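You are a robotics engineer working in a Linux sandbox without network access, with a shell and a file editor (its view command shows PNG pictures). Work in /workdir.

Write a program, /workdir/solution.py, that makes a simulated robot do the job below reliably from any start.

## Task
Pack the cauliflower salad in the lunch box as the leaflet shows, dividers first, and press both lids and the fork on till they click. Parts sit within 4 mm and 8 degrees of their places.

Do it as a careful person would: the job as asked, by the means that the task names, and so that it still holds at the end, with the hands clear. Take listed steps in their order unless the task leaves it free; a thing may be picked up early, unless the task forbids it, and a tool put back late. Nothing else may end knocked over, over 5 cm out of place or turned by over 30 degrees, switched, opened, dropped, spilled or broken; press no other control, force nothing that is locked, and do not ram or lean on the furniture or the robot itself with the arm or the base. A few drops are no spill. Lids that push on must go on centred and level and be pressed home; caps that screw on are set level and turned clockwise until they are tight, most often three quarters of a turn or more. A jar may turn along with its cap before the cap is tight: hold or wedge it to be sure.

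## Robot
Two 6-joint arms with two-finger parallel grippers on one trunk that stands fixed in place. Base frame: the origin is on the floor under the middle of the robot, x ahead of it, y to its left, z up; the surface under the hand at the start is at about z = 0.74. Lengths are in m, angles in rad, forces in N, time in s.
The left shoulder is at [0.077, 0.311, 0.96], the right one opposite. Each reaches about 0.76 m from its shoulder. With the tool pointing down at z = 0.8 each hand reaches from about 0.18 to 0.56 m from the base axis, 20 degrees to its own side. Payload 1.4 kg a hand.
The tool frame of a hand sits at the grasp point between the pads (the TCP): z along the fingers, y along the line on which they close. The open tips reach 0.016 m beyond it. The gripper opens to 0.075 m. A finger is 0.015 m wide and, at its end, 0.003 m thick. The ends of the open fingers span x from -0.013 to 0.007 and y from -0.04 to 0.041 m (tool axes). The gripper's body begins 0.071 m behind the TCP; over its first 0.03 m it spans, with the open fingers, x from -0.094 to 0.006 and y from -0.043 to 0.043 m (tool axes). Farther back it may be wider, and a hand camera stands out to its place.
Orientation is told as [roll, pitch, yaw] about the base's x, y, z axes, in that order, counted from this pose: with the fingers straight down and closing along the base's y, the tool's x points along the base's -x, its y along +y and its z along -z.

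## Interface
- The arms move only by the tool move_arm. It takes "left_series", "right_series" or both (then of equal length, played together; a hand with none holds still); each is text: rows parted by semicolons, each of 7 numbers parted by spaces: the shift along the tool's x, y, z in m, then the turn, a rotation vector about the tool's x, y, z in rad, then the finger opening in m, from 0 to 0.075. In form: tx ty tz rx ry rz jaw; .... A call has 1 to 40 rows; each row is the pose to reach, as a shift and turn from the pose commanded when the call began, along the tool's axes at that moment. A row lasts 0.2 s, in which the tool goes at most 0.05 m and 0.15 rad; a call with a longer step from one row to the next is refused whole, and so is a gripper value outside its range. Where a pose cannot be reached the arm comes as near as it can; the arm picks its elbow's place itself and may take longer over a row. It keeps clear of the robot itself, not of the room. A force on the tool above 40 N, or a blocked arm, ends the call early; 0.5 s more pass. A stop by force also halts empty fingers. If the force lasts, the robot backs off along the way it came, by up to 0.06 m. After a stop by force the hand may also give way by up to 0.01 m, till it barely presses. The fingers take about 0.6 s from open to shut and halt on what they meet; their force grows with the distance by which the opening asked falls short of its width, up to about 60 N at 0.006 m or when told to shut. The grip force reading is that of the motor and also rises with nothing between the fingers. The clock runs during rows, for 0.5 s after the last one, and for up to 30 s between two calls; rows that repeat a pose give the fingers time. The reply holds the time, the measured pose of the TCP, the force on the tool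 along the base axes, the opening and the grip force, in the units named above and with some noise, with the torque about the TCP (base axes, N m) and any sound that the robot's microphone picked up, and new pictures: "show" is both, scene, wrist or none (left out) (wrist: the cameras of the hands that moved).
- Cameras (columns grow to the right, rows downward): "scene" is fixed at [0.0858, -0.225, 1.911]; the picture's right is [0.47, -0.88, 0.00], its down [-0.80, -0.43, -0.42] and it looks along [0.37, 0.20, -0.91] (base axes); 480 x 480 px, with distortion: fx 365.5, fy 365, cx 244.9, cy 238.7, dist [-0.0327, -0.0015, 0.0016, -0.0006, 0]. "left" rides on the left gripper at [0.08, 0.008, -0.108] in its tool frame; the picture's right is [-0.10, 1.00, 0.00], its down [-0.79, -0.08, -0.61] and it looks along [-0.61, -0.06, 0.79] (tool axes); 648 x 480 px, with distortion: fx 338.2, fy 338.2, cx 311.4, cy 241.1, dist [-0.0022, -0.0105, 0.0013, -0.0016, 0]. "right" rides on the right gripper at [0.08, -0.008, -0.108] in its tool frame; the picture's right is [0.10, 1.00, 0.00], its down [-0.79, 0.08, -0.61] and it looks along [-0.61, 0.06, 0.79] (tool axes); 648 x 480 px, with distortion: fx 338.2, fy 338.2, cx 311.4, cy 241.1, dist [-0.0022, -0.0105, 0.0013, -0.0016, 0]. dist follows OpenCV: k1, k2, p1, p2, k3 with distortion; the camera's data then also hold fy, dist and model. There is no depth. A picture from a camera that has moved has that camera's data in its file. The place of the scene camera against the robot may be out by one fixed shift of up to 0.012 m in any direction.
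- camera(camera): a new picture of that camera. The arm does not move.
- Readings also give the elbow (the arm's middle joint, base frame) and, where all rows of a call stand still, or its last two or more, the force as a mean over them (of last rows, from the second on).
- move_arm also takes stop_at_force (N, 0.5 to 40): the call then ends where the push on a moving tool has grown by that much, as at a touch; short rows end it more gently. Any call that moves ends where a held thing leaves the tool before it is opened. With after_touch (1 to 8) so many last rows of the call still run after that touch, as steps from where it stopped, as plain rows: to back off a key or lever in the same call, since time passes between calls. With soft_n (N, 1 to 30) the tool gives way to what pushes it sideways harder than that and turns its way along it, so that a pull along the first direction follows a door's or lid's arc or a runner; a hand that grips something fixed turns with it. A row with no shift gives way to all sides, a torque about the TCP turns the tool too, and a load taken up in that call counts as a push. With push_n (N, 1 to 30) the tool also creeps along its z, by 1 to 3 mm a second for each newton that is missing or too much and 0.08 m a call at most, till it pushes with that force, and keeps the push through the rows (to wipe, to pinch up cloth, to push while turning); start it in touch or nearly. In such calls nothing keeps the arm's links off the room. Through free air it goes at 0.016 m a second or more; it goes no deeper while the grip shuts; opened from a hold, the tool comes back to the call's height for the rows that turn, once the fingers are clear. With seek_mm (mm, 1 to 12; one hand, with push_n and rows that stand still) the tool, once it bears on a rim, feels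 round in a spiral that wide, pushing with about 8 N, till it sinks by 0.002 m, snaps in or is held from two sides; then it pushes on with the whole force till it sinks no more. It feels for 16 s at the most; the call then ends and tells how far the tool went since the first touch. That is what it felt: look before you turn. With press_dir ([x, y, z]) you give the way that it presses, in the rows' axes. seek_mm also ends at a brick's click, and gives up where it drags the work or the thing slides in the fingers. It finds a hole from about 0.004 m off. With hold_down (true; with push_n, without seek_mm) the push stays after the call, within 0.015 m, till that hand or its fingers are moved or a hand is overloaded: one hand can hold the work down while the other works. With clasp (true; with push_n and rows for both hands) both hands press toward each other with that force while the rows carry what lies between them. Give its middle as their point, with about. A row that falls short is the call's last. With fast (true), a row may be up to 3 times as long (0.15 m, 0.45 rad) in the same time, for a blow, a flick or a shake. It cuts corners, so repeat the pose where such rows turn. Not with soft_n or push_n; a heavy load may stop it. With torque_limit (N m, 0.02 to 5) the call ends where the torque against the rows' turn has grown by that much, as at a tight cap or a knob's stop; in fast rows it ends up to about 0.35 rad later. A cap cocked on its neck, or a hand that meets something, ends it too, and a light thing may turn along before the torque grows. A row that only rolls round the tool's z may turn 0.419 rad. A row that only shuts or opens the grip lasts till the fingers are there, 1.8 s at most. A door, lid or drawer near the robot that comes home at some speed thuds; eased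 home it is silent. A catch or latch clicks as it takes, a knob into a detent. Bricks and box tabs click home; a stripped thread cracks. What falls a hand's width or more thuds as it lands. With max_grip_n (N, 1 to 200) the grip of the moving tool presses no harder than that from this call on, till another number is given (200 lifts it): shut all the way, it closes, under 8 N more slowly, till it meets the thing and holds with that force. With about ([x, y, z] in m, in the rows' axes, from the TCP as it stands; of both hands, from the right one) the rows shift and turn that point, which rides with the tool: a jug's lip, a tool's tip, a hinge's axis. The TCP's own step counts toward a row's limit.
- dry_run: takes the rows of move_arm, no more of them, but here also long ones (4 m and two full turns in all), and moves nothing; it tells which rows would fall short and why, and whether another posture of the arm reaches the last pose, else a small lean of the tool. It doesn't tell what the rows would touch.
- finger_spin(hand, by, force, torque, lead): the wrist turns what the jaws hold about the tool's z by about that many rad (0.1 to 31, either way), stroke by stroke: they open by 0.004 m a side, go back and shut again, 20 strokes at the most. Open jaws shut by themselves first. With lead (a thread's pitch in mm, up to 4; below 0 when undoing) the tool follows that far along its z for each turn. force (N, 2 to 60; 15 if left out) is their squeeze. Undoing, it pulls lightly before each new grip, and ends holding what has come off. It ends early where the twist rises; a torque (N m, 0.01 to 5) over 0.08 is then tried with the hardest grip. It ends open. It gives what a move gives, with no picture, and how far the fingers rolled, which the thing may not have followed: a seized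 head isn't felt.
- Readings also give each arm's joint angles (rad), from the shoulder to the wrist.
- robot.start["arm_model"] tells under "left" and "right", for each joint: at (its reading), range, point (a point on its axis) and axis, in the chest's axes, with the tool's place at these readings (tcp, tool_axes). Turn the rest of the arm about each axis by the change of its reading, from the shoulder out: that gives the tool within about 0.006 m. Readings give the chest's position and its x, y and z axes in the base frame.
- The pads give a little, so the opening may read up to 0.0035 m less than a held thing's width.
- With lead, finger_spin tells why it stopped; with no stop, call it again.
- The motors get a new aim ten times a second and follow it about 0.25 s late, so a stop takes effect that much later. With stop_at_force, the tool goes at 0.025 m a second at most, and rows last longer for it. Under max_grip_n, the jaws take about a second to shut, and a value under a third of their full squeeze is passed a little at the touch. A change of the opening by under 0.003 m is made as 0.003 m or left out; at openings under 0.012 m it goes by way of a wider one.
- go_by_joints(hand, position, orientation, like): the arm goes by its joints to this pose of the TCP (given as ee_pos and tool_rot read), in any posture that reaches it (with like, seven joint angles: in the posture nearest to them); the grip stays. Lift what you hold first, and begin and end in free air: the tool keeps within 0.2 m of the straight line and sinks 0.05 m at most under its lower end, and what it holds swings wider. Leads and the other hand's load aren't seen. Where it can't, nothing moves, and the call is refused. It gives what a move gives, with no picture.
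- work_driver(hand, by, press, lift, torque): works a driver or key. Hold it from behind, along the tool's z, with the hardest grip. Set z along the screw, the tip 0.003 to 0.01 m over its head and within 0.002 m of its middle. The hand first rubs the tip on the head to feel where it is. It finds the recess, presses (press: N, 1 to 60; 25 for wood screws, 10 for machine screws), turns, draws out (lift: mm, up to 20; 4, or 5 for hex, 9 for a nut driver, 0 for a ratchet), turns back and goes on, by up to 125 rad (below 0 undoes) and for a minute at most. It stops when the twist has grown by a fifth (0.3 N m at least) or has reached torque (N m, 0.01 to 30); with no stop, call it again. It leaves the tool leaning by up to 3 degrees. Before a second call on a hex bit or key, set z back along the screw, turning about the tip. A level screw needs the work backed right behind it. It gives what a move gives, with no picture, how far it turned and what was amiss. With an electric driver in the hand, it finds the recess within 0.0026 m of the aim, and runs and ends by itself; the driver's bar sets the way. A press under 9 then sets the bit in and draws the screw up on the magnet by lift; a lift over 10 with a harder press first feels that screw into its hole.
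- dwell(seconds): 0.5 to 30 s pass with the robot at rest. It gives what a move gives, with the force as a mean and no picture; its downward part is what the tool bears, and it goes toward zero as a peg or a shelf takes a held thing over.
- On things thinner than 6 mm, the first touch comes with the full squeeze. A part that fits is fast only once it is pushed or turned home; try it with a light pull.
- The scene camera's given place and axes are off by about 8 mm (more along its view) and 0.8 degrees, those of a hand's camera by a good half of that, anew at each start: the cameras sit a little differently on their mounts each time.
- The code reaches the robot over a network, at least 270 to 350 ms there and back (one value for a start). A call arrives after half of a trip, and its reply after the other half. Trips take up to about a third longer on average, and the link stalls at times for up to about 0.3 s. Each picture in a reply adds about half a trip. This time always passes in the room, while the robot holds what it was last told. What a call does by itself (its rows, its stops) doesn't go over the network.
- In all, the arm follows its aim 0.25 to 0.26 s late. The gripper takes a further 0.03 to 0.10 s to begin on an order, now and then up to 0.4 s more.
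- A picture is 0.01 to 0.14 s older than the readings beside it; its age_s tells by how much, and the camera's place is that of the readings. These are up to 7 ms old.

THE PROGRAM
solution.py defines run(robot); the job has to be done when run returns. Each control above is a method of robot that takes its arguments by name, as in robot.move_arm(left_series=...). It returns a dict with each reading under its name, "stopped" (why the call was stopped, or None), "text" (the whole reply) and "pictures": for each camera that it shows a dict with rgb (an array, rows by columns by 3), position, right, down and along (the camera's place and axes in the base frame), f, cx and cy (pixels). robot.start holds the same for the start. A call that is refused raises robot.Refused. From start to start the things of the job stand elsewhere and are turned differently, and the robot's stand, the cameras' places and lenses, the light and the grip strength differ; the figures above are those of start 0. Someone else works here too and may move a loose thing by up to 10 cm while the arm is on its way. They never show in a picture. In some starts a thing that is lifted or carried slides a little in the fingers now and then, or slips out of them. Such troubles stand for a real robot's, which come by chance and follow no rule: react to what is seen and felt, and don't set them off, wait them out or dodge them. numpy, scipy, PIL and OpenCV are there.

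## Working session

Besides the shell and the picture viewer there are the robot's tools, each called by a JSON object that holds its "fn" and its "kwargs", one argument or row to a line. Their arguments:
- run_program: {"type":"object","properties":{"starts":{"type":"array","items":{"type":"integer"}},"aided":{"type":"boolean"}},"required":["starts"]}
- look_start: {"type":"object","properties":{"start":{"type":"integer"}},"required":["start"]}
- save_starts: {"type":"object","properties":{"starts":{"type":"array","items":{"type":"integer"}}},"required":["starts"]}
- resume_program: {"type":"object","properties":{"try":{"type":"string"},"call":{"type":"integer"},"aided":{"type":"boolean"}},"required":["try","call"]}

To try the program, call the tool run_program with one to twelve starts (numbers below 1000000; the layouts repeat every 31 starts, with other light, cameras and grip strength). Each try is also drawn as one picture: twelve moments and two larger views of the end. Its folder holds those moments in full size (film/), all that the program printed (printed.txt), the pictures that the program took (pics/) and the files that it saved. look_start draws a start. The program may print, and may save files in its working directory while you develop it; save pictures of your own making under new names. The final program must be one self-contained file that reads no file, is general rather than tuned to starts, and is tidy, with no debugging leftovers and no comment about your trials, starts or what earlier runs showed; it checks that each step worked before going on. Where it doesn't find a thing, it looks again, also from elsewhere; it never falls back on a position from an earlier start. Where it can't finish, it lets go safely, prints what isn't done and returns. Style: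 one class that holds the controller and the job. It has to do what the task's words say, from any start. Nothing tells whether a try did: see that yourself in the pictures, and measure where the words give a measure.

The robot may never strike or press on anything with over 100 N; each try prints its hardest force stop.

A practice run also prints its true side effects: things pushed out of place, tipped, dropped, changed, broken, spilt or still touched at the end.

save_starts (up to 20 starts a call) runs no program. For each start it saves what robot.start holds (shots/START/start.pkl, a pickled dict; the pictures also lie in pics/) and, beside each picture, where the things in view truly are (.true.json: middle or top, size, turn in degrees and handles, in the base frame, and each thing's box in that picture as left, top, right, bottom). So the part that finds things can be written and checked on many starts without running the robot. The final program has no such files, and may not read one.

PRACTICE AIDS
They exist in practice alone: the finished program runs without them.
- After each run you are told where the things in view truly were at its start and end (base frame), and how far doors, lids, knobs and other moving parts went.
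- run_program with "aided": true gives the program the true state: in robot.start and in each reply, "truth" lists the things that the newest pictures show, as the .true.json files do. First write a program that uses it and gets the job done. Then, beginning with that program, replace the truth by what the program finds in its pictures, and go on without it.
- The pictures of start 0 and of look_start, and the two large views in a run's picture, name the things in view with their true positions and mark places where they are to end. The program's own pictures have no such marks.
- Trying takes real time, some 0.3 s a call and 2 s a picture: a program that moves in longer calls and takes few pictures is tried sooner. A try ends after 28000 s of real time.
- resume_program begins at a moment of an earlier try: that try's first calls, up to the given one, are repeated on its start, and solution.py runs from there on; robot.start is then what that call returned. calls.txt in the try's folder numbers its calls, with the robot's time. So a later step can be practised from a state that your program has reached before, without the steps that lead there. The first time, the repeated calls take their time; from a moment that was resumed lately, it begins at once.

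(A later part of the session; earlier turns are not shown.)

```bash
cd /workdir/dev; cat src/f_plan.py
```

```text
    # ------------------------------------------------------------------------------ planning

    def seat(self, kind, index):
        """The pose that a thing is to have in the end. The pot's lid goes where the pot stands."""
        pose = self.box @ kind.places[index]
        if kind is POT_LID:
            pose[:2, 3] = apply(self.of_kind(POT)[0].pose, POT.height * UP[None])[0, :2]
        return pose

    def appraise(self, arm, tools, jaw, blocks):
        """What it costs to work at each tool pose with this opening; infinite where it cannot be done,
        and more where the work has failed before."""
        room = np.minimum(self.reach(arm, tools), self.reach(arm, raised(tools, HOVER)))
        cost, ok = np.full(room.shape, np.inf), (room > 0) & (np.abs(tools[..., 2, 1]) < 0.9)
        free = np.concatenate([self.clearance(arm, batch, hand_points(jaw), blocks, 0.007)
                               for batch in np.array_split(tools[ok], 1 + ok.sum() // 1000)])
        slant = np.arccos(np.clip(-tools[ok][:, 2, 2], -1, 1))
        cost[ok] = (np.where(free > -0.001, ((0.007 - free) / 0.004) ** 2, np.inf) + ramp(room[ok], 0.2, 0)
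                    + 1.5 * np.maximum(slant - 0.35, 0)
                    + 4 * ramp(slant, 0.55, 0.95) * self.in_box(tools[ok][:, :3, 3]))
        for tool in self.shunned:
            alike = ramp((tools[..., :3, :3] * tool[:3, :3]).sum((-1, -2)), 2.4, 2.9)
            cost += alike * (length(tools[..., :3, 3] - tool[:3, 3]) < 0.015)
        return cost

    def cheapest(self, arm, thing, pose, grips, give=NO_SLACK, shove=NO_SLACK):
        """For each grip the least cost of having a thing at a pose, and the shove, turn and slack that
        give it. A steep slack is only for a thing that was taken lying at least as steep."""
        turns = frame(about(2, np.array(thing.kind.turns)))
        variants = (shove.poses[:, None, None] @ turns[:, None] @ give.poses).reshape(-1, 4, 4)
        extra = (shove.cost[:, None] + np.tile(give.cost, len(turns))).reshape(-1, 1)
        extra = np.where(variants[:, 2, 2:3] < np.minimum(0.6, -grips[:, 2, 2] - 0.05), np.inf, extra)
        blocks = thickened(self.obstacles(thing), apply(pose, UP[None] * thing.kind.height / 2)[0])
        cost = self.appraise(arm, (pose @ variants)[:, None] @ grips, thing.kind.width + 0.004, blocks) + extra
        return cost.min(0), variants[cost.argmin(0)]

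    def leeway(self, thing, index):
        """How the fingers may move a thing that is hard to get at as they take it: in the box they
        shove it toward its place, and on the lid they roll the fork."""
        if index is None or not self.in_box(middle_of(thing)):
            return NO_SLACK
        if thing.kind is FORK:
            return FORK.slacks[0]
        way = unit((self.seat(thing.kind, index)[:3, 3] - middle_of(thing)) * (1, 1, 0)) @ thing.pose[:3, :3]
        return Record(poses=frame(pos=np.outer(thing.kind.shoves, way)), cost=500 * np.array(thing.kind.shoves))

    def spots(self, thing, count=8):
        """Free and level places on the table for a thing: first those that both arms reach best, and
        last those where the work has failed before."""
        low, high = self.board[:2, 3] + TABLE_LOW + 0.015, self.board[:2, 3] + TABLE_HIGH - 0.015
        yaws = np.arange(4) * np.pi / 2 if len(thing.kind.turns) <= 2 else [0]
        x, y, yaw = grid(np.arange(low[0], high[0], 0.02), np.arange(-0.4, 0.4, 0.02), yaws).T
        poses = frame(about(2, yaw), np.c_[x, y, 0 * x + TABLE + 0.01])
        points = apply(poses, thing.kind.edges * (1, 1, 0))
        height, step = self.ground(points)
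        blocks = [block for block in self.obstacles(thing) if block.half[2] > BOARD.half[2] or block.half[0] < 0.1]
        room = nearest(points, blocks + [solid(self.box, BOX_SIZE)], 0.05).min(1)
        usable = ((points[..., :2] > low) & (points[..., :2] < high)).all((1, 2)) & (room > 0.012)
        usable &= (np.ptp(height, axis=1) == 0) & (step.min(1) > 0.006)
        poses[:, 2, 3] = height[:, 0]
        rank = np.max([length(poses[:, :3, 3] - shoulder) for shoulder in SHOULDER.values()], 0) - 2 * room
        for tool in self.shunned:
            rank += 0.1 * (length(poses[:, :2, 3] - tool[:2, 3]) < 0.045)
        chosen = []
        for i in np.nonzero(usable)[0][np.argsort(rank[usable])]:
            if all(np.hypot(x[i] - x[j], y[i] - y[j]) > 0.05 or yaw[i] != yaw[j] for j in chosen):
                chosen.append(i)
            if len(chosen) == count * len(yaws):
                break
        return poses[chosen]

    def plan(self, thing, index):
        """The cheapest first leg toward a place in the box: straight there, or to a spot on the table
        from which either hand takes the thing anew. With no place given, a leg to such a spot.
        None if there is no way."""
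        kind = thing.kind
        ways = kind.fallen_holds if kind.fallen_holds and has_fallen(thing) else kind.holds
        grips, own = ways.poses, ways.cost
        takes = [self.cheapest(arm, thing, thing.pose, grips, shove=self.leeway(thing, index)) for arm in self.arms]
        leaves = [0 * own if index is None else
                  self.cheapest(arm, thing, self.seat(kind, index), grips, kind.slacks[index])[0] for arm in self.arms]

        def legs(spot, ends, rest):
            for arm, (take, turns), end in zip(self.arms, takes, ends):
                i = np.argmin(own + take + end)
                yield Record(arm=arm, hold=grips[i], turn=turns[i], spot=spot, cost=own[i] + take[i] + end[i] + rest)

        best = min(legs(None, leaves, np.inf if index is None else 0), key=lambda leg: leg.cost)
        least = RELAY + min((own + take).min() for take, _ in takes) + min((own + leave).min() for leave in leaves)
        for spot in self.spots(thing) if kind is not DIVIDER else ():
            if best.cost > least + 0.1:
                there = [self.cheapest(arm, thing, spot, grips, kind.table_slack)[0] for arm in self.arms]
                rest = RELAY + min((own + self.cheapest(arm, thing, spot, grips)[0] + leave).min()
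                                   for arm, leave in zip(self.arms, leaves))
                best = min(best, *legs(spot, there, rest), key=lambda leg: leg.cost)
        return best if np.isfinite(best.cost) else None

    def opening(self, thing, tool, width):
        """The opening that leaves the fingers as clear of the thing as of all that they open toward."""
        jaws = np.minimum(width + np.arange(0.004, 0.025, 0.001), OPEN)
        blocks = thickened(self.obstacles(thing), tool[:3, 3])
        points = apply(tool, np.array([hand_points(jaw) for jaw in jaws]))
        gaps = np.minimum(points[..., 2] - TABLE, nearest(points, blocks, 0.05))
        nearing = gaps < gaps[0] - 0.04 * (jaws - jaws[0])[:, None]
        return jaws[np.argmax(np.minimum((jaws - width) / 2, np.where(nearing, gaps, np.inf).min(1)))]

    # ------------------------------------------------------------------------------ taking and leaving

    def line_up(self, arm, goal, entry, lever):
        """Sinks to the entry height over a pose of the tool, a little aside if that is clearer of the
        rims on the way. Tells whether it got there."""
        asides = frame(pos=grid(*[np.linspace(-0.004, 0.004, 5)] * 2, [0]))
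        ways = asides[:, None] @ self.above(arm, goal, np.linspace(entry, max(entry, 0.04), 5))
        room = self.clearance(arm, ways, self.bulk(arm), thickened(self.obstacles(arm.held), goal[:3, 3]), 0.008)
        aside = asides[np.argmin(((0.008 - room) ** 2).sum(1) + 0.5 * length(asides[:, :3, 3]) ** 2)]
        for height in [height for height in (0.058, 0.035) if height > entry + 0.005] + [entry]:
            stage = aside @ self.above(arm, goal, height)
            self.creep(arm, stage, lever)
        if self.held_up(arm, stage) and self.creep(arm, stage, lever) and self.held_up(arm, stage):
            return False
        self.settle(arm, self.above(arm, goal, entry), lever)
        return True

    def lower(self, arm, goal, heights, lever):
        """Sinks through these heights over a pose unless it is held up. Tells how far above the pose the tool ends."""
        for stage in self.above(arm, goal, heights):
            self.creep(arm, stage, lever, free=False)
            if length(offset(self.tool(arm), stage)[:3]) > 0.0025:
                self.creep(arm, stage, lever, free=False)
            if self.tool(arm)[2, 3] > stage[2, 3] + 0.006:
                break
        return self.tool(arm)[2, 3] - goal[2, 3]

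    def pick(self, thing, leg):
        """Takes a thing up as planned. Tells whether it is in the hand."""
        arm, kind = leg.arm, thing.kind
        planned = thing.pose @ leg.turn @ leg.hold
        if not self.travel(arm, self.above(arm, planned, HOVER)):
            return False
        view = self.look(arm)
        if self.in_box(middle_of(thing)):
            self.follow_box(view)
        thing.sure = self.confirm(thing, [view])
        goal = thing.pose @ leg.turn @ leg.hold
        if not thing.sure or length(offset(goal, planned)[:3]) > 0.012 or self.reach(arm, goal) < -0.015:
            return False
        jaw = self.opening(thing, goal, kind.width)
        self.set_jaw(arm, jaw)
        down = self.line_up(arm, goal, 0.02, 0.04) and self.lower(arm, goal, (0.01, 0), 0.04) < 0.005
        if down:
            self.set_jaw(arm, 0, max_grip_n=kind.squeeze)
        if not down or abs(arm.width - kind.width) > 0.006:
            self.set_jaw(arm, jaw)
            self.rise(arm)
            thing.sure = False
            return False
        # The fingers centre the thing between them and turn it square to them.
        meant, thing.pose = inverse(leg.hold), thing.pose @ leg.turn
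        miss = offset(inverse(self.tool(arm)) @ thing.pose, meant) * (1, 0, 1, 0, 1, 0)
        arm.held, arm.grip = thing, inverse(moved(meant, miss))
        foot = thing.pose[:3, 3]
        if kind is DIVIDER and not self.in_box(foot) and foot[2] > self.ground(foot)[0] + 0.002:
            self.room = self.room + carried(thing.pose, [RACK])
        self.rise(arm)
        return arm.held is not None

    def check_grip(self, arm, view):
        """Corrects where the held thing sits in the fingers. If it has swung round between them,
        that counts as a slip."""
        thing, tool, best = arm.held, self.tool(arm), None
        for swing in (0, 0.2, -0.2, 0.4, -0.4) if thing.kind is POT_LID else (0,):
            guess = tool @ frame(about(1, swing), PAD) @ frame(pos=-PAD) @ inverse(arm.grip)
            spread = [0.003, 0.0007, 0.003, 0.005, 0.03, 0.005]
            found = fit([view], guess, thing.kind.held_parts, spread, (20, 12, 6, 4), axes=tool[:3, :3])
            found.score = found.share * float(ramp(found.seen, 0.1, 0.3)) - 0.15 * bool(swing)
            best = found if best is None or found.score > best.score else best
        self.last_grip = best
        if best.score > 0.25:
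            arm.slipped |= length(offset(best.pose @ arm.grip, tool)[3:]) > 0.15
            arm.grip = inverse(best.pose) @ tool
        thing.pose = tool @ inverse(arm.grip)

    def put(self, arm, spot, index):
        """Sets the held thing down on a spot, or else at its place. Tells whether it did."""
        thing, kind, doubt = arm.held, arm.held.kind, True
        for _ in range(4):
            target, give = (self.seat(kind, index), kind.slacks[index]) if spot is None else (spot, kind.table_slack)
            cost, (variant,) = self.cheapest(arm, thing, target, arm.grip[None], give)
            planned = target @ variant @ arm.grip
            there = np.isfinite(cost[0]) and self.travel(arm, raised(planned, HOVER))
            if not np.isfinite(cost[0]) or not arm.held:
                return False
            if not there:
                self.shunned.append(planned)
                continue
            view = self.look(arm)
            self.check_grip(arm, view)
            if spot is None:
                if not self.follow_box(view) and doubt:
                    doubt = False
                    self.recover_box(self.other(arm))
                    if not arm.held:
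                        return False
                    continue
                target = self.seat(kind, index)
            if length(offset(target @ variant @ arm.grip, planned) * (1, 1, 1, 0.1, 0.1, 0.1)) < 0.012:
                return self.set_down(arm, target, variant, index if spot is None else None)
        return False

    def waiting_pose(self, arm, goal):
        """Where the tool waits over a goal: for a divider, on the shoulder's arc through the gate."""
        if arm.held.kind is not DIVIDER:
            return raised(goal, arm.held.kind.descent[0])
        q = self.joints(arm, raised(goal, GATE))
        if np.isfinite(q).all():
            q[1] += np.clip(self.tool(arm)[2, 3] - goal[2, 3] - GATE, 0.01, 0.022) / jacobian(arm.side, q)[2, 1]
        return true_tool(arm.side, arm.errors, q if np.isfinite(q).all() else arm.q)

    def aim_over(self, arm, index, variant, lever, recheck):
        """Lines the held thing up over its place by sight."""
        thing, kind = arm.held, arm.held.kind
        for _ in range(3):
            view = self.look(arm)
            if recheck:
                self.check_grip(arm, view)
            seen, wanted = self.follow_box(view), self.waiting_pose(arm, self.seat(kind, index) @ variant @ arm.grip)
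            miss = length((apply(thing.pose, kind.edges) - apply(wanted @ inverse(arm.grip), kind.edges))[:, :2]).mean()
            if miss < 0.001 or not self.settle(arm, wanted, lever) or not seen or arm.slipped:
                break

    def slot_in(self, arm, goal, heights, lever):
        """Like lower, for a divider. Joints that start off together stick and slip unevenly, so the
        shoulder alone takes it through the gate."""
        self.swing(arm, goal[2, 3] + GATE - 0.013 - self.tool(arm)[2, 3])
        short = self.tool(arm)[2, 3] - goal[2, 3]
        return short if short > GATE - 0.004 else self.lower(arm, goal, heights, lever)

    def set_down(self, arm, target, variant, index):
        """Lowers the held thing and lets it go. If it is held up over its place, it is lifted and offered anew."""
        thing, kind = arm.held, arm.held.kind
        lever = length(apply(inverse(arm.grip), kind.edges)).max()
        nudges, slotted = kind.nudges if index is not None else [(0, 0)], kind is DIVIDER and index is not None
        for tries, nudge in enumerate(nudges):
            pose = shift(*nudge, 0 if index is None else kind.rest) @ variant
            goal = target @ pose @ arm.grip
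            if tries:
                tool = self.tool(arm)
                self.creep(arm, raised(tool, goal[2, 3] + kind.descent[0] + 0.003 - tool[2, 3]), lever, free=False)
            elif not self.line_up(arm, goal, kind.descent[0], lever):
                break
            if not arm.slipped and index is not None:
                self.aim_over(arm, index, pose, lever, tries > 0 or slotted)
                target = self.seat(kind, index)
                goal = target @ pose @ arm.grip
            short = 1 if arm.slipped else (self.slot_in if slotted else self.lower)(arm, goal, kind.descent[1:], lever)
            if index is not None and not self.clicked and short < 0.011 and (short > 0.003 or kind.free):
                self.settle(arm, goal, lever, free=False)
                short = self.tool(arm)[2, 3] - goal[2, 3]
            home = short < (0.003 if kind.press and tries < len(nudges) - 1 else 0.005)
            if kind is FORK and index is not None:      # it would roll over on the lip of its clip
                home &= abs((self.tool(arm) - goal)[:3, 3] @ target[:3, 1]) < 0.002
            if home and kind is POT_LID and index is not None and not arm.slipped and not self.clicked:
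                self.check_grip(arm, self.look(arm))
                home = length((self.tool(arm) - goal)[:2, 3]) < 0.005
            if arm.slipped:
                break
            if home or self.clicked:
                self.release(arm)
                thing.pose = target @ level(0, 0, 0, yaw_of(variant))
                return True
            if slotted and tries and short < GATE - 0.012:      # it is askew in the fingers, and jams
                break
        self.shunned.append(goal)
        self.rise(arm, max(target[2, 3] + HOVER - thing.pose[2, 3], 0.03) if arm.held else HOVER)
        return False

    def release(self, arm):
        """Opens the fingers, wider if the thing is tilted and needs room to right itself, and lifts them."""
        thing, tool, arm.held = arm.held, self.tool(arm), None
        width = max(arm.width + 0.001, thing.kind.width - 0.001)
        swing = 1.5 * thing.kind.height * abs(thing.pose[:2, 2] @ tool[:2, 1])
        self.set_jaw(arm, self.opening(thing, tool, width + swing))
        if arm.width < arm.jaw - 0.001:     # the fingers are wedged between walls, and would lift the box
            self.set_jaw(arm, (width + arm.width) / 2)
        self.rise(arm, plumb=abs(tool[2, 1]) < 0.3)

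    def straighten(self, arm):
        """Sets the held divider square in the fingers: they hold it lightly and stand it on the table.
        As one end may hang low, it goes there high above all else."""
        thing, lever = arm.held, 0.1
        self.rise(arm, 0.04)
        for spot in self.spots(thing, 20) if arm.held else ():
            cost, (variant,) = self.cheapest(arm, thing, spot, arm.grip[None])
            goal, down = spot @ variant @ arm.grip, False
            if np.isfinite(cost[0]) and self.travel(arm, raised(goal, HOVER + 0.04), 0.045):
                down = self.lower(arm, goal, (0.07, 0.04, 0.02, 0), lever) < 0.035 and arm.held
                if down:
                    self.set_jaw(arm, 0, max_grip_n=4)
                    self.settle(arm, raised(goal, -0.003), lever, free=False)
                    self.set_jaw(arm, 0, max_grip_n=DIVIDER.squeeze)
                    arm.grip = inverse(level(*thing.pose[:2, 3], spot[2, 3], yaw_of(thing.pose))) @ self.tool(arm)
                self.rise(arm, HOVER + 0.02)
            if down or not arm.held:
                return

    def set_aside(self, arm):
        """Leaves the held thing on a free spot of the table."""
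        thing = arm.held
        for spot in self.spots(thing, 20):
            if not arm.held or self.put(arm, spot, None):
                break
        thing.sure = False

    def let_go(self, arm):
        """Frees the hand: on a free spot if there is one, else on whatever is below it."""
        self.set_aside(arm)
        if arm.held:
            start = self.tool(arm)
            path = line(start, raised(start, TABLE - arm.held.pose[2, 3]), step=0.005)
            self.drive(arm, path[np.logical_and.accumulate(self.reach(arm, path) > -0.02)], stop_at_force=12)
        if arm.held:
            self.release(arm)

    def side_strokes(self, thing, index):
        """Paths on which the backs of the shut fingers push a thing toward its place, and their cost."""
        way, gap = PUSHES[:, :3, 1], (self.seat(thing.kind, index) - thing.pose)[:3, 3] * (1, 1, 0)
        along = way @ gap
        side, miss = np.sign(along), length(gap - along[:, None] * way)
        stops = np.array([-0.004 * side, 0.4 * along, along, -0.001 * side]) - side * (thing.kind.width / 2 + 0.005)
        return frame(pos=top_of(thing) + stops[..., None] * way) @ PUSHES, np.where(miss < 0.0025, 1000 * miss, np.inf)

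    def top_strokes(self, thing, index):
        """Paths on which a fingertip on top of a thing draws it into the open, or toward its place if it
        could not be taken there either, and their cost. One that may roll is touched behind its top."""
        ways = ring(0.028, 0)[::5] @ self.box[:3, :3].T
        room = nearest(middle_of(thing) + ways, self.obstacles(thing), 0.05)
        way, rolls, pose = ways[room.argmax()], thing.kind is FLORET or has_fallen(thing), thing.pose
        thing.pose = frame(pos=0.7 * way) @ pose
        helps = room.max() > 0.015 and (rolls or self.plan(thing, index))
        thing.pose = pose
        if not helps:
            gap = (self.seat(thing.kind, index) - pose)[:3, 3] * (1, 1, 0)
            way = gap + 0.006 * unit(gap)       # the soft arm loses that much of a stroke
        touches = top_of(thing) + np.outer((-0.007,) if rolls else (0, 0.01, -0.01), unit(way))
        paths = frame(pos=np.array([touches, touches + (1 + 0.25 * rolls) * way]))[:, :, None] @ PUSHES
        cost = 2 * (1 - np.abs(PUSHES[:, :3, 1] @ unit(way))) + 100 * length(touches - touches[0])[:, None]
        return paths.reshape(2, -1, 4, 4), np.inf if rolls and not helps else cost.ravel()

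    def slide(self, thing, index, strokes):
        """Slides a thing over the box's floor on the best of these strokes. Tells whether there was one."""
        paths, extra = strokes(thing, index)
        blocks = thickened(self.obstacles(thing), middle_of(thing))
        costs = [2 * self.appraise(arm, paths, 0, blocks).max(0) + extra for arm in self.arms]
        side, best = np.unravel_index(np.argmin(costs), np.shape(costs))
        arm = self.arms[side]
        if not np.isfinite(costs[side][best]) or not self.travel(arm, raised(paths[0, best], HOVER)):
            return False
        self.set_jaw(arm, 0)
        view = self.look(arm)
        if self.follow_box(view) and self.confirm(thing, [view]):
            start, *stops = strokes(thing, index)[0][:, best]
            if self.line_up(arm, start, 0.02, 0.04) and self.lower(arm, start, (0.01, 0), 0.04) < 0.018:
                for stop in stops:
                    self.creep(arm, stop, 0.04, free=False)
                thing.pose = frame(pos=(self.tool(arm) - start)[:3, 3] * (1, 1, 0)) @ thing.pose
            self.rise(arm)
        thing.sure, thing.tries = False, thing.tries + 1
        return True

    def press(self, thing):
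        """Presses on a thing with the fingertips, harder and harder, till it clicks."""
        jaw, point = thing.kind.press
        heading, lean = grid((0, np.pi) if jaw else ROUND, np.arange(-0.2, 0.92, 0.05)).T
        tips = np.c_[np.where(lean > 0, 0.007, -0.005), 0 * lean, 0.016 + 0 * lean]
        holds = frame(attitude(heading, lean), point) @ frame(pos=-tips)
        costs = []
        for arm in self.arms:
            tools = thing.pose @ holds
            room = np.minimum(self.reach(arm, tools), self.reach(arm, raised(tools, HOVER)))
            free = self.clearance(arm, tools, hand_points(jaw), self.obstacles(thing), 0.01)
            cost = ramp(room, 0.4, 0) + np.abs(lean - 0.1) - 50 * free
            costs.append(np.where((room > 0.05) & (free > 0), cost, np.inf))
        side, best = np.unravel_index(np.argmin(costs), np.shape(costs))
        arm = self.arms[side]
        if not np.isfinite(costs[side][best]) or not self.travel(arm, raised(thing.pose @ holds[best], HOVER)):
            return
        self.set_jaw(arm, jaw)
        view = self.look(arm)
        self.follow_box(view)
        if not self.confirm(thing, [view], 0.03) or self.misplacement(thing, thing.place) > 1.2:
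            return
        goal = raised(level(*thing.pose[:3, 3], yaw_of(thing.pose)) @ holds[best], -0.002)
        self.line_up(arm, goal, 0.012, 0.03)
        self.lower(arm, goal, (0,), 0.03)
        tip = apply(forward(arm.side, arm.q), tips[best][None])[0]
        rest, per_newton = arm.aim, -jacobian(arm.side, arm.q, tip)[2] / JOINT_STIFFNESS
        for force in range(4, 40, 3):
            stopped = self.play(arm, [rest + force * per_newton] * 3, jaw)
            self.last_force = force
            if stopped or self.clicked or arm.force[2] > 33:
                break
        if not stopped:
            self.play(arm, [rest + force * per_newton / 2, rest, rest], jaw)
        self.rise(arm)
```

```bash
cd /workdir/dev; cat src/g_job.py; cat src/c_things.py
```

```text
    # ------------------------------------------------------------------------------ the job

    def misplacement(self, thing, index):
        """How far a thing is from a place, as a share of the 4 mm and 8 degrees that are allowed.
        A divider is judged by its ends, which have to be between the ribs."""
        kind = thing.kind
        gap = inverse(self.seat(kind, index)) @ thing.pose
        turns = np.abs((yaw_of(gap) - np.array(kind.turns) + np.pi) % (2 * np.pi) - np.pi)
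        turn = 0 if len(turns) > 2 else turns.min()
        x, y, z = apply(gap, UP[None] * kind.height / 2)[0]
        away = abs(y) + turn * PLATE_BODY.half[0] if kind is DIVIDER else np.hypot(x, y)
        return max(away / 0.004, (z - kind.height / 2) / 0.005, np.hypot(tilt_of(gap), turn) / np.radians(8))

    def next_move(self, kind):
        """The thing to be packed next and the number of its place. What lies amiss in the box comes
        first, and places at the walls come before those in the middle."""
        own = self.of_kind(kind)
        free = [i for i in range(len(kind.places)) if i not in [thing.place for thing in own]]
        loose = [thing for thing in own if thing.place is None]
        moves = [(thing, i) for thing in loose if self.in_box(middle_of(thing)) for i in free]
        if moves:
            return min(moves, key=lambda move: (kind.places[move[1]][0, 3] == 0,
                                                length(self.seat(kind, move[1])[:3, 3] - middle_of(move[0]))))
        return min(loose, key=lambda thing: thing.tries + length(middle_of(thing) - self.box[:3, 3])), free[0]

    def advance(self, thing, index):
        """Brings a thing one step nearer to its place: by a push if that is enough, else in the fingers."""
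        kind, boxed, self.clicked = thing.kind, self.in_box(middle_of(thing)), False
        amiss = self.misplacement(thing, index)
        if not kind.press and amiss < self.allowance(thing):
            thing.place, thing.fast = index, kind is DIVIDER
            return
        leg = self.plan(thing, index)
        pushable = kind is CUCUMBER and boxed and tilt_of(thing.pose) < 0.06
        if pushable and (not leg or amiss < 4 and thing.tries < 8) and self.slide(thing, index, self.side_strokes):
            return
        if leg:
            self.carry(thing, index, leg)
        elif kind.press and amiss < 1.2:
            self.fasten(thing, index)
        elif kind.free and amiss < 0.9:     # within the tolerance, and there is no sure way to do better
            thing.place, thing.tries = index, max(thing.tries, 5)
        else:
            if boxed and kind.free:
                self.free_up(thing, index)
            thing.sure, thing.tries = False, thing.tries + 1

    def free_up(self, thing, index):
        """Helps the fingers to get at a thing in the box. A neighbour is taken out again, or the thing
        is drawn into the open, which may tip an upright floret and is a last resort for that."""
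        if thing.kind is CUCUMBER and thing.tries % 10 < 8 and self.slide(thing, index, self.top_strokes):
            return
        others = [other for other in self.of_kind(thing.kind) if other is not thing and self.in_box(middle_of(other))]
        for other in sorted(others, key=lambda other: length(middle_of(other) - middle_of(thing))):
            leg = length(middle_of(other) - middle_of(thing)) < 0.08 and self.plan(other, None)
            if leg:
                other.place = None
                self.carry(other, None, leg)
                return
        if has_fallen(thing) or thing.tries > 4:
            self.slide(thing, index, self.top_strokes)

    def deliver(self, arm, spot, index):
        """Tries more than one way of setting the held thing down. Tells whether one worked."""
        kind, grip = arm.held.kind, arm.grip
        for tries in range(1 if spot is not None else 7 if kind is DIVIDER else 2):
            if tries and kind is DIVIDER:
                self.follow_box(self.look(arm))
                arm.grip = grip
                self.straighten(arm)
            if arm.held and self.put(arm, spot, index):
                return True
            if not arm.held:
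                break
        return False

    def carry(self, thing, index, leg):
        """Carries a thing along one leg, and checks how it has come to rest."""
        kind, boxed, fallen = thing.kind, self.in_box(middle_of(thing)), has_fallen(thing)
        meant = thing.pose @ leg.turn @ leg.hold
        picked = self.pick(thing, leg)
        thing.tries += bool(boxed or not picked)
        if not picked:
            self.shunned.append(meant)
            return
        arm = leg.arm
        if not self.deliver(arm, leg.spot, index):
            thing.tries += 1
            if arm.held:
                self.let_go(arm)
        elif leg.spot is not None:
            thing.sure = not fallen and self.confirm(thing, [self.look(arm)])
        elif kind.press:
            self.fasten(thing, index)
        else:
            view, thing.place = self.look(arm), index
            if not (self.follow_box(view) and self.confirm(thing, [view]) and self.misplacement(thing, index) < 0.6):
                self.inspect([thing])
            if kind is DIVIDER and thing.place is not None:
                thing.fast, thing.pose = True, self.seat(kind, index)

    def fasten(self, thing, index):
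        """Presses home a thing that lies on its place, unless it has clicked already."""
        thing.place = index
        if not self.clicked and (thing.kind is not FORK or self.inspect([thing])):
            self.press(thing)
        if self.clicked:
            thing.fast, thing.sure, thing.pose = True, True, self.seat(thing.kind, index)
        else:
            thing.place, thing.sure = None, False

    @staticmethod
    def allowance(thing):
        """The misplacement that passes. It leaves room for errors of measurement, less after each try."""
        return min(0.72 + 0.04 * thing.tries, 1.0)

    def inspect(self, things):
        """Measures packed things from three sides; those that are amiss count as loose again."""
        views = self.look_around(np.mean([middle_of(thing) for thing in things], 0))
        for thing in things:
            thing.sure = self.confirm(thing, views, 0.03)
            if thing.sure and thing.kind in (FLORET, FORK):     # one that has fallen over looks much the same
                pose = self.examine(thing.kind, thing.pose, views, self.screens(thing)).pose
                if tilt_of(pose) > (0.5 if thing.kind is FLORET else min(0.3 + 0.1 * thing.tries, 0.8)):
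                    thing.pose = pose
            if not thing.sure or self.misplacement(thing, thing.place) > self.allowance(thing):
                thing.place = None
        return all(thing.place is not None for thing in things)

    def pack(self, kind):
        for _ in range(10 * len(kind.places) + 10):
            own = self.of_kind(kind)
            doubtful = [thing for thing in self.things
                        if not thing.sure and (thing.kind is kind or self.in_box(middle_of(thing)))]
            if self.missing(kind) and all(thing.place is not None for thing in own):
                self.survey()
                if self.missing(kind):
                    raise RuntimeError(f"a {kind.name} was not found")
            elif doubtful:
                self.study(doubtful[0])
            elif any(thing.place is None for thing in own):
                self.advance(*self.next_move(kind))
            elif not kind.free or self.inspect(own):
                return
        raise RuntimeError(f"a {kind.name} is not in its place")

    def prepare(self):
        self.locate_box()
        for arm in (self.right, self.left):
            self.calibrate(arm)
        self.sightings = []
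        self.survey()

    def review(self):
        """Measures the loose food once more before the lid shuts it in, and repacks what has shifted."""
        for kind in (FLORET, CUCUMBER):
            for thing in self.of_kind(kind):
                thing.tries = max(thing.tries, 2)
            self.pack(kind)

    def work(self):
        try:
            self.prepare()
            for kind in STEPS:
                if kind is BOX_LID:
                    self.review()
                self.pack(kind)
        except (RuntimeError, ValueError, IndexError, cv2.error, self.robot.Refused) as trouble:
            print("Stopped:", trouble)
        for arm in self.arms:
            if arm.held:
                self.let_go(arm)
            self.park(arm)
        undone = [kind.name for kind in STEPS
                  if sum(thing.place is not None for thing in self.of_kind(kind)) < len(kind.places)]
        print("Not done: " + ", ".join(undone) if undone else "The lunch box is packed and shut, with the fork on it.")


# ---------------------------------------------------------------------------------- the things

def ring(radius, z, x=0.0, y=0.0):
    around = np.linspace(0, 2 * np.pi, 40, endpoint=False)
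    return np.c_[x + radius * np.cos(around), y + radius * np.sin(around), z + 0 * around]


def rounded(size, corner, z, inset=0.0):
    """A level rectangle with rounded corners."""
    arcs = ring(corner - inset, z)
    arcs[:, :2] += np.sign(arcs[:, :2] + 1e-9) * (np.array(size[:2]) / 2 - corner)
    return arcs


def lathe(*profile):
    """Corners of a round body from pairs of radius and height in mm."""
    return np.vstack([ring(radius / 1000, z / 1000) for radius, z in profile])


def prism(*layers):
    """Corners of a body that is mirrored in y, from lists of x, half width and z in mm."""
    return np.vstack([grid(xs, [-half, half], zs) for xs, half, zs in layers]) / 1000


def cylinder(diameter, height, foot=0.0):
    return solid(shift(z=foot), (diameter, diameter, height), diameter / 2)


def face(name, height, x, y=None):
    """The patch of colour by which a thing is first found: a disc, or a strip if it has two sizes."""
    return Record(colour=name, height=height, size=(x, y or x), corner=0.0 if y else x / 2)


BOX_SIZE = (0.162, 0.236, 0.05)
BOX_WALL = 0.003
BOX_FLOOR = 0.004
BOX_SHELL = part(np.vstack([rounded(BOX_SIZE, 0.0074, z, inset) for z, inset in
                            ((0.001, 0.0025), (0.003, 0.001), (0.048, 0), (0.0493, 0.0005), (0.05, 0.0018))]),
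                 "teal", 0.005, above=0.006)
BOX_WALLS = [solid(shift(x=s * (BOX_SIZE[0] - BOX_WALL) / 2), (BOX_WALL, *BOX_SIZE[1:])) for s in (1, -1)] + \
            [solid(shift(y=s * (BOX_SIZE[1] - BOX_WALL) / 2), (BOX_SIZE[0], BOX_WALL, BOX_SIZE[2])) for s in (1, -1)]
FAR_RING, NEAR_RING = (0.0386, -0.0811), (-0.0391, -0.0811)
BOX_RINGS = [part(np.vstack([ring(0.0244, z, *middle) for z in (0.005, 0.0117)]),
                  "not teal", 0.005, above=0.011, behind=BOX_WALLS)
             for middle in (FAR_RING, NEAR_RING)]
BOX_SOCKETS = [solid(shift(*middle), (0.0488, 0.0488, 0.0117), 0.0244) for middle in (FAR_RING, NEAR_RING)]
SLOTS = (0.01125, -0.04575)
BOX_RIBS = [solid(shift(x, y), (0.006, 0.009, 0.044)) for x in (0.075, -0.075) for y in SLOTS]
GATE = 0.043        # a divider this far above its place is between the box's rim and the tops of the ribs
PLATE = prism(([-77.5, 77.5], 1.5, [2, 42]), ([-75.5, 75.5], 0.9, [0, 44]))
PLATE_BODY = solid(np.eye(4), (0.155, 0.003, 0.044))
FILLED_SLOTS = [part(PLATE + (0, y, BOX_FLOOR), "white", 0.005, above=0.007, weight=0.35, behind=BOX_WALLS + BOX_RIBS)
                for y in SLOTS]

# The workstation, from the middle of its cutting board.
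BOARD = solid(np.eye(4), (0.232, 0.232, 0.008))
BOARD_TOP = part(prism(([-116, 116], 116, [7.5])), "white", 0.005)
BOARD_FACE = face("white", 0.008, 0.21, 0.21)
TABLE_LOW, TABLE_HIGH = np.array([-0.256, -0.9]), np.array([0.142, 0.224])
LEAFLET = solid(frame(about(1, 0.17), (0.054, -0.338, 0)) @ shift(x=0.05), (0.1, 0.428, 0.305))
WALL = solid(shift(0.199, 0, -0.1), (0.1, 3.0, 1.5))
ROBOT_BODY = [solid(shift(0.045, 0, 0.77), (0.26, 0.86, 0.092)), solid(shift(0.01, 0, 0.86), (0.2, 0.76, 1.0))]

PAD = np.array([-0.0015, 0.0, 0.008])       # where the fingers bear on a thing, in the tool frame
LEANS = np.arange(-0.39, 0.92, 0.13)
ROUND = np.arange(24) * np.pi / 12


def rolled(height, *angles):
    """Poses of a thing of this height that is rolled about its middle."""
    return shift(z=height / 2) @ frame(about(0, np.array(angles, float))) @ shift(z=-height / 2)


def toppled(tilt, height, middle):
    """Poses of a round thing that has fallen over; a point on its axis, at middle, then lies at this height."""
    return frame(about(2, ROUND[::3]) @ about(1, tilt), height * UP) @ shift(z=-middle)


def holds(height, headings=(0.0,), leans=LEANS, rolls=(0.0,), offsets=(0.0,), sides=rolled(0, 0)):
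    """Ways to grip a thing from these sides, as poses of the tool in the thing's frame, and their cost.
    Fingers that lean far aim a little short and low."""
    along, heading, lean, roll = grid(offsets, headings, leans, rolls).T
    rot = attitude(heading, lean, roll)
    aim = np.c_[along - 0.004 * ramp(lean, 0.65, 0.9), 0 * along, height - 0.009 * ramp(lean, 1.15, 1.55)]
    return Record(poses=(sides[:, None] @ frame(rot, aim - rot @ PAD)).reshape(-1, 4, 4),
                  cost=np.tile(np.abs(roll) + 20 * np.abs(along - offsets[0]), len(sides)))


def slack(radius, rolls=(0.0,), pitches=(0.0,), drops=(0.0,)):
    """Poses from which a flat-bottomed thing comes down on its place when it is let go, and their cost."""
    roll, pitch, drop = grid(rolls, pitches, drops).T
    edge = frame(pos=radius * unit(np.c_[pitch, -roll, 0 * roll]))
    tilt = frame(about(1, pitch) @ about(0, roll))
    return Record(poses=frame(pos=np.outer(drop, UP)) @ edge @ tilt @ inverse(edge),
                  cost=4 * np.hypot(roll, pitch) + 10 * (np.hypot(roll, pitch) > 1) + 90 * drop)


def either(first, second):
    return Record(poses=np.vstack([first.poses, second.poses]), cost=np.r_[first.cost, second.cost])


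NO_SLACK = slack(0)
# Poses of the shut fingers for a push, from the top of a thing.
PUSHES = holds(-0.003, np.radians(range(0, 360, 5)), np.arange(-0.39, 0.92, 0.04)).poses


def kind(name, parts, bodies, places, **more):
    """What the program knows of one kind of thing.

    parts, held_parts: its outline, standing and in the fingers
    bodies, screens: the solids that keep the hand off, and that hide what is behind it
    places: x, y, z and yaw in the box's frame
    free: whether it stands at its place with nothing to guide or hold it
    spills: whether it has to be kept level
    face, inside: its first sign in the pictures, and points with the colour that they show
    turns: the yaws at which it looks the same
    falls: the poses in which it may lie when it has fallen over
    width, squeeze, holds, fallen_holds: how it is gripped
    shoves: how far the fingers may move it as they take it in the box
    slacks, table_slack: how it may be let go at each place, and on the table
    rest: how far above its place it is let go
    descent: the heights above that through which it sinks, from the one at which it is lined up
    nudges: the shifts with which it is offered, one for each try
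    press: the opening and the point at which it is pressed home
    """
    outer = np.vstack([piece.corners for piece in parts])
    edges = outer[::3]
    if len(outer) <= 60:
        edges = np.vstack([np.linspace(a, b, 6) for a in outer[::2] for b in outer[1::3]])
    usual = dict(held_parts=parts, screens=bodies, free=False, spills=False, turns=ROUND, falls=(), fallen_holds=None,
                 shoves=(0.0,), slacks=[NO_SLACK] * len(places), table_slack=NO_SLACK, rest=0.0, descent=(0.012, 0),
                 nudges=np.zeros((2, 2)), press=None)
    return Record(name=name, parts=parts, bodies=bodies, places=[level(*place) for place in places], edges=edges,
                  height=outer[:, 2].max(), **{**usual, **more})


FORK_HANDLE, FORK_HEAD = solid(shift(x=-0.0205), (0.1, 0.014, 0.012)), solid(shift(x=0.051), (0.04, 0.022, 0.003))
LID_CLIP = solid(shift(z=0.012), (0.025, 0.06, 0.017))
LID_FRAME = [solid(shift(x=s * 0.082), (0.014, 0.252, 0.012)) for s in (1, -1)] + \
            [solid(shift(y=s * 0.119), (0.178, 0.014, 0.012)) for s in (1, -1)]
RACK = solid(shift(z=-0.005), (0.09, 0.05, 0.018))

DIVIDER = kind(
    "divider",
    [part(PLATE, "white", 0.004, above=0.016, weight=0.4)],
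    [PLATE_BODY], [(0, y, BOX_FLOOR) for y in SLOTS],
    held_parts=[part(PLATE, "white", 0.004, weight=0.4)] +
               [part(prism(([x], 0.8, [z])), "white", 0.0008, behind=[PLATE_BODY])
                for x, z in grid((-77.5, 77.5), (2, 42))],
    face=face("white", 0.042, 0.14, 0.004), inside=[spot(prism((range(-70, 71, 10), 0, [25, 35])), "white")],
    width=0.003, squeeze=60, holds=holds(0.032, offsets=(-0.014, -0.028, -0.042)), turns=(0, np.pi),
    descent=(0.057, 0.015, 0), nudges=np.array([(0, 0), (-1, -0.7), (-1, 0.7)]) / 1000)
FLORET = kind(
    "floret",
    [part(lathe((16.8, 17), (18.8, 19.3), (19.5, 23), (18.4, 26.2), (11, 32), (7, 33.3)),
          "cream", weight=0.15, rough=0.001)],
    [cylinder(0.04, 0.028)], [(x, y, BOX_FLOOR) for x in (0.051, -0.051, 0) for y in (0.08925, 0.03925)],
    face=face("cream", 0.024, 0.028),
    inside=[spot(lathe((6, 24), (12, 22)), "cream"),
            spot(lathe((7, 2), (8, 6)), "stalk", -0.4, 0.6, behind=[cylinder(0.038, 0.011, foot=0.015)])],
    width=0.04, squeeze=5, holds=holds(0.022, rolls=(0, -0.1, 0.1, -0.2, 0.2, -0.45, 0.45)),
    fallen_holds=holds(0.022, (np.pi / 2,), (0.0,), (0, -0.2, 0.2, -0.45, 0.45),
                       sides=rolled(0.044, *np.linspace(-2, 2, 31))),
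    slacks=[slack(0.01, drops=(0, 0.005))] * 6, shoves=(0, 0.002, 0.004, 0.006, 0.009),
    table_slack=slack(0.01, rolls=(0, 1.1, -1.1)),
    free=True, rest=0.0015, falls=toppled(1.13, 0.0195, 0.02))
CUCUMBER = kind(
    "cucumber chunk",
    [part(lathe((20.3, 24)), "pale green", weight=0.25),
     part(lathe((20.3, 0.5), (20.3, 24)), "cucumber", 0.004, weight=0.15)],
    [cylinder(0.041, 0.024)], [(x, -0.0172, BOX_FLOOR) for x in (0.051, -0.051, 0)],
    face=face("cucumber", 0.024, 0.028),
    inside=[spot(lathe((14, 24)), "pale green", 0.05, 0.3, behind=[cylinder(0.042, 0.026)]),
            spot(lathe((20, 8), (20, 16)), "dark green", 0.05, 0.3, behind=[cylinder(0.042, 0.024)])],
    width=0.041, squeeze=6, holds=holds(0.022, leans=np.arange(-0.39, 1.6, 0.065)),
    slacks=[slack(0.02, rolls, drops=(0, 0.006, 0.012, 0.018)) for rolls in [(0, -0.1, 0.1, -0.19, 0.19)] * 2 + [(0,)]],
    table_slack=slack(0.02, pitches=(0, 0.2, 0.4, 0.6, 0.8)),
    free=True, rest=0.0015, falls=toppled(np.pi / 2, 0.0205, 0.0144))
CORN_CUP = kind(
    "corn cup",
    [part(lathe((19.4, 0.5), (26.8, 37.5), (26.3, 38.5)), "yellow", weight=0.25)],
    [cylinder(0.053, 0.038)], [(*NEAR_RING, BOX_FLOOR)],
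    face=face("yellow", 0.034, 0.04), inside=[spot(lathe((8, 34), (18, 34)), "yellow")],
    width=0.053, squeeze=6, holds=holds(0.037, leans=LEANS[2:]), spills=True)
POT = kind(
    "dressing pot",
    [part(lathe((20, 0.5), (22.4, 20), (22.4, 36.5)), "pot", above=0.012, weight=0.25)],
    [cylinder(0.045, 0.037)], [(*FAR_RING, BOX_FLOOR)],
    face=face("pale green", 0.035, 0.028),
    inside=[spot(lathe((12, 35)), "pale green", 0.05, 0.3), spot(lathe((22, 25)), "pot")],
    width=0.045, squeeze=6, holds=holds(0.033, leans=LEANS[2:]), spills=True)
POT_LID = kind(
    "dressing pot lid",
    [part(lathe((25.8, 0.3), (25.8, 11), (24.8, 12)), "green", weight=0.3)],
    [cylinder(0.052, 0.012)], [(*FAR_RING, 0.032)],
    face=face("green", 0.012, 0.04), inside=[spot(lathe((8, 12), (20, 12)), "green")],
    width=0.052, squeeze=8, holds=holds(0.0135, leans=np.arange(-0.39, 1.35, 0.13), sides=rolled(0.012, 0, np.pi)),
    table_slack=slack(0.026, pitches=(0, 0.2, -0.2, 0.4, -0.4, 1.15, -1.15), drops=(0, 0.025, 0.035, 0.045)),
    descent=(0.013, 0), press=(0.0, (0, 0, 0.012)),
    nudges=np.array([(0, 0), (2.5, 0), (-2.5, 0), (0, 2.5), (0, -2.5), (0, 0)]) / 1000)
BOX_LID = kind(
    "lunch box lid",
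    [part(prism(([-85, 85], 122, [0.3, 11.5])), "teal", 0.005, weight=0.5),
     part(prism(([-12.5, 12.5], 30, [13, 26.5]), ([-11, 11], 30, [29])), "teal", weight=0.3)],
    [solid(np.eye(4), (0.17, 0.244, 0.012)), LID_CLIP], [(0, 0, 0.041)], screens=LID_FRAME + [LID_CLIP],
    face=face("teal", 0.022, 0.018, 0.05), inside=[spot(grid([-0.008, 0, 0.008], [-0.02, 0, 0.02], [0.025]), "teal")],
    width=0.06, squeeze=30, holds=holds(0.026), turns=(0, np.pi), rest=0.001, press=(OPEN, (0, 0, 0.012)))
FORK = kind(
    "fork",
    [part(prism(([-70.5, 29.5], 7, [0, 11.7])), "orange", weight=0.3, behind=[FORK_HEAD]),
     part(prism(([29.5], 7, [0, 2.5]), ([41], 11.5, [0, 2.5]), ([70.5], 10.5, [0, 2])),
          "orange", weight=0.3, behind=[FORK_HANDLE])],
    [FORK_HANDLE, FORK_HEAD], [(0, -0.0057, 0.065, -np.pi / 2)],
    face=face("orange", 0.006, 0.13, 0.01), inside=[spot(prism((range(-65, 30, 6), 2, [8])), "orange")],
    falls=np.vstack([level(0, 0, 0, turn) @ rolled(0.0117, 0.45, -0.45, np.pi / 2, -np.pi / 2, np.pi)
                     for turn in (0, np.pi)]),
    width=0.014, squeeze=20, turns=(0,),
    holds=holds(0.0135, headings=(0, np.pi), offsets=(-0.055,), sides=rolled(0.0117, *ROUND[::6])),
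    slacks=[slack(0.007, rolls=(0, -0.07, 0.07, -0.14, 0.14, -0.21, 0.21))],
    table_slack=either(slack(0.007, rolls=(0, 0.5, -0.5, 0.68, -0.68, np.pi), drops=(0, 0.004, 0.008, 0.012)),
                       slack((0.07, 0.007, 0), rolls=(0, 0.5, -0.5), pitches=(1.3,), drops=(0.006,))),
    rest=0.001, descent=(0.01, 0), nudges=np.zeros((4, 2)), press=(0.0, (-0.006, 0, 0.012)))

SHUT_BOX = [Record(**{**vars(piece), "corners": apply(BOX_LID.places[0], piece.corners)}) for piece in BOX_LID.parts]
STEPS = (DIVIDER, FLORET, CUCUMBER, CORN_CUP, POT, POT_LID, BOX_LID, FORK)


def middle_of(thing):
    return apply(thing.pose, UP[None] * thing.kind.height / 2)[0]


def has_fallen(thing):
    return tilt_of(thing.pose) > 0.5


def top_of(thing):
    """The point over the middle of a thing's outline, at its greatest height."""
    points = apply(thing.pose, thing.kind.edges)
    return np.r_[points[:, :2].mean(0), points[:, 2].max()]
```

```bash
cd /workdir/dev; grep -n "def patches" -A48 src/b_pics.py; grep -n "SURVEY\|missing" ../runs/055_start222/dev.txt | head; cat s135.py | head -40
```

```text
287:def patches(views, face, low, high, count, lift=0.0):
288-    """The poses, within these bounds and so far above the table, at which a coloured face stands
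289-    out most from its surround."""
290-    cell = 0.002
291-    rim = int(max(face.size) / 2 / cell) + 12
292-    steps = np.arange(-rim, rim + 1) * cell
293-    xs, ys = (np.arange(a + steps[0], b + steps[-1], cell) for a, b in zip(low, high))
294-    seen = evidence(views, face.colour, xs, ys, face.height + lift)
295-    seen = cv2.morphologyEx(seen, cv2.MORPH_CLOSE, disc(3))     # glare leaves holes
296-    xs, ys, scores = xs[rim:-rim], ys[rim:-rim], []
297-    yaws = np.arange(0, np.pi, 0.05) if face.size[0] != face.size[1] else [0.0]
298-    for yaw in yaws:
299-        shape = solid(level(0, 0, -0.5, yaw), (*face.size, 1), face.corner)
300-        gap = distance(grid(steps, steps, [0]), shape).reshape(len(steps), -1)
301-        inside, around = gap < 0, (gap > 0.012) & (gap < 0.022)
302-        kernel = np.float32(inside / inside.sum() - 0.8 * around / around.sum())
303-        scores.append(cv2.filter2D(seen, -1, kernel)[rim:-rim, rim:-rim])
304-    score, turn, poses = np.max(scores, 0), np.argmax(scores, 0), []
305-    while len(poses) < count and score.max() > 0.2:
306-        i, j = np.unravel_index(score.argmax(), score.shape)
307-        poses.append(level(xs[i], ys[j], TABLE + lift, yaws[turn[i, j]]))
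308-        shape = solid(raised(poses[-1], -0.5), (*face.size, 1), face.corner)
309-        score[distance(grid(xs, ys, [TABLE]), shape).reshape(score.shape) < 0.016] = 0
310-    return poses
from s87b import *
def views_of(run):
    out={}
    with open('/workdir/runs/%s/views.pkl'%run,'rb') as f:
        while True:
            try: v=pickle.load(f);out[v[0]]=v
            except EOFError: return out
def rebuild(s,L,V,n):
    _,side,pose,tool,box,things,grip,greys,width=V[n]
    arm=s.left if side=='left' else s.right;arm.width=width;arm.greys=list(greys)
    class Rb:
        def camera(_,camera): return decode(L[n][2])
    s.robot=Rb();v=Packer.look(s,arm);v.pose=pose;s.robot=R()
    return v,tool,grip,things,L[n][2].get('truth')
def draw(v,pose,parts,col,im):
    for p in parts:
        pts,_=outline(v,apply(pose,p.corners),0.002)
        for u in project(v,pts): cv2.circle(im,tuple(np.int32(np.rint(u))),0,col,-1)
if __name__=='__main__':
    run='049_start171';L=load('/workdir/runs/'+run);V=views_of(run);s=load_ck(run,75);ims=[]
    for n in range(76,100):
        name,kw,r=L[n];print(n,name,r.get('right_gripper_width'),r.get('right_ft_force'),[ (np.round(t['centre'],4).tolist(),t['tilt']) for t in r.get('truth') or [] if t['name']=='divider'])
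    for n in (77,88,95,218):
        v,tool,grip,things,T=rebuild(s,L,V,n);im=np.ascontiguousarray(np.clip(v.image*1.3,0,255).astype(np.uint8))
        if grip is not None: draw(v,tool@inverse(grip),DIVIDER.parts,(255,0,0),im)
        ims.append(im)
    sheet(ims,2)grep: ../runs/055_start222/dev.txt: No such file or directory
```

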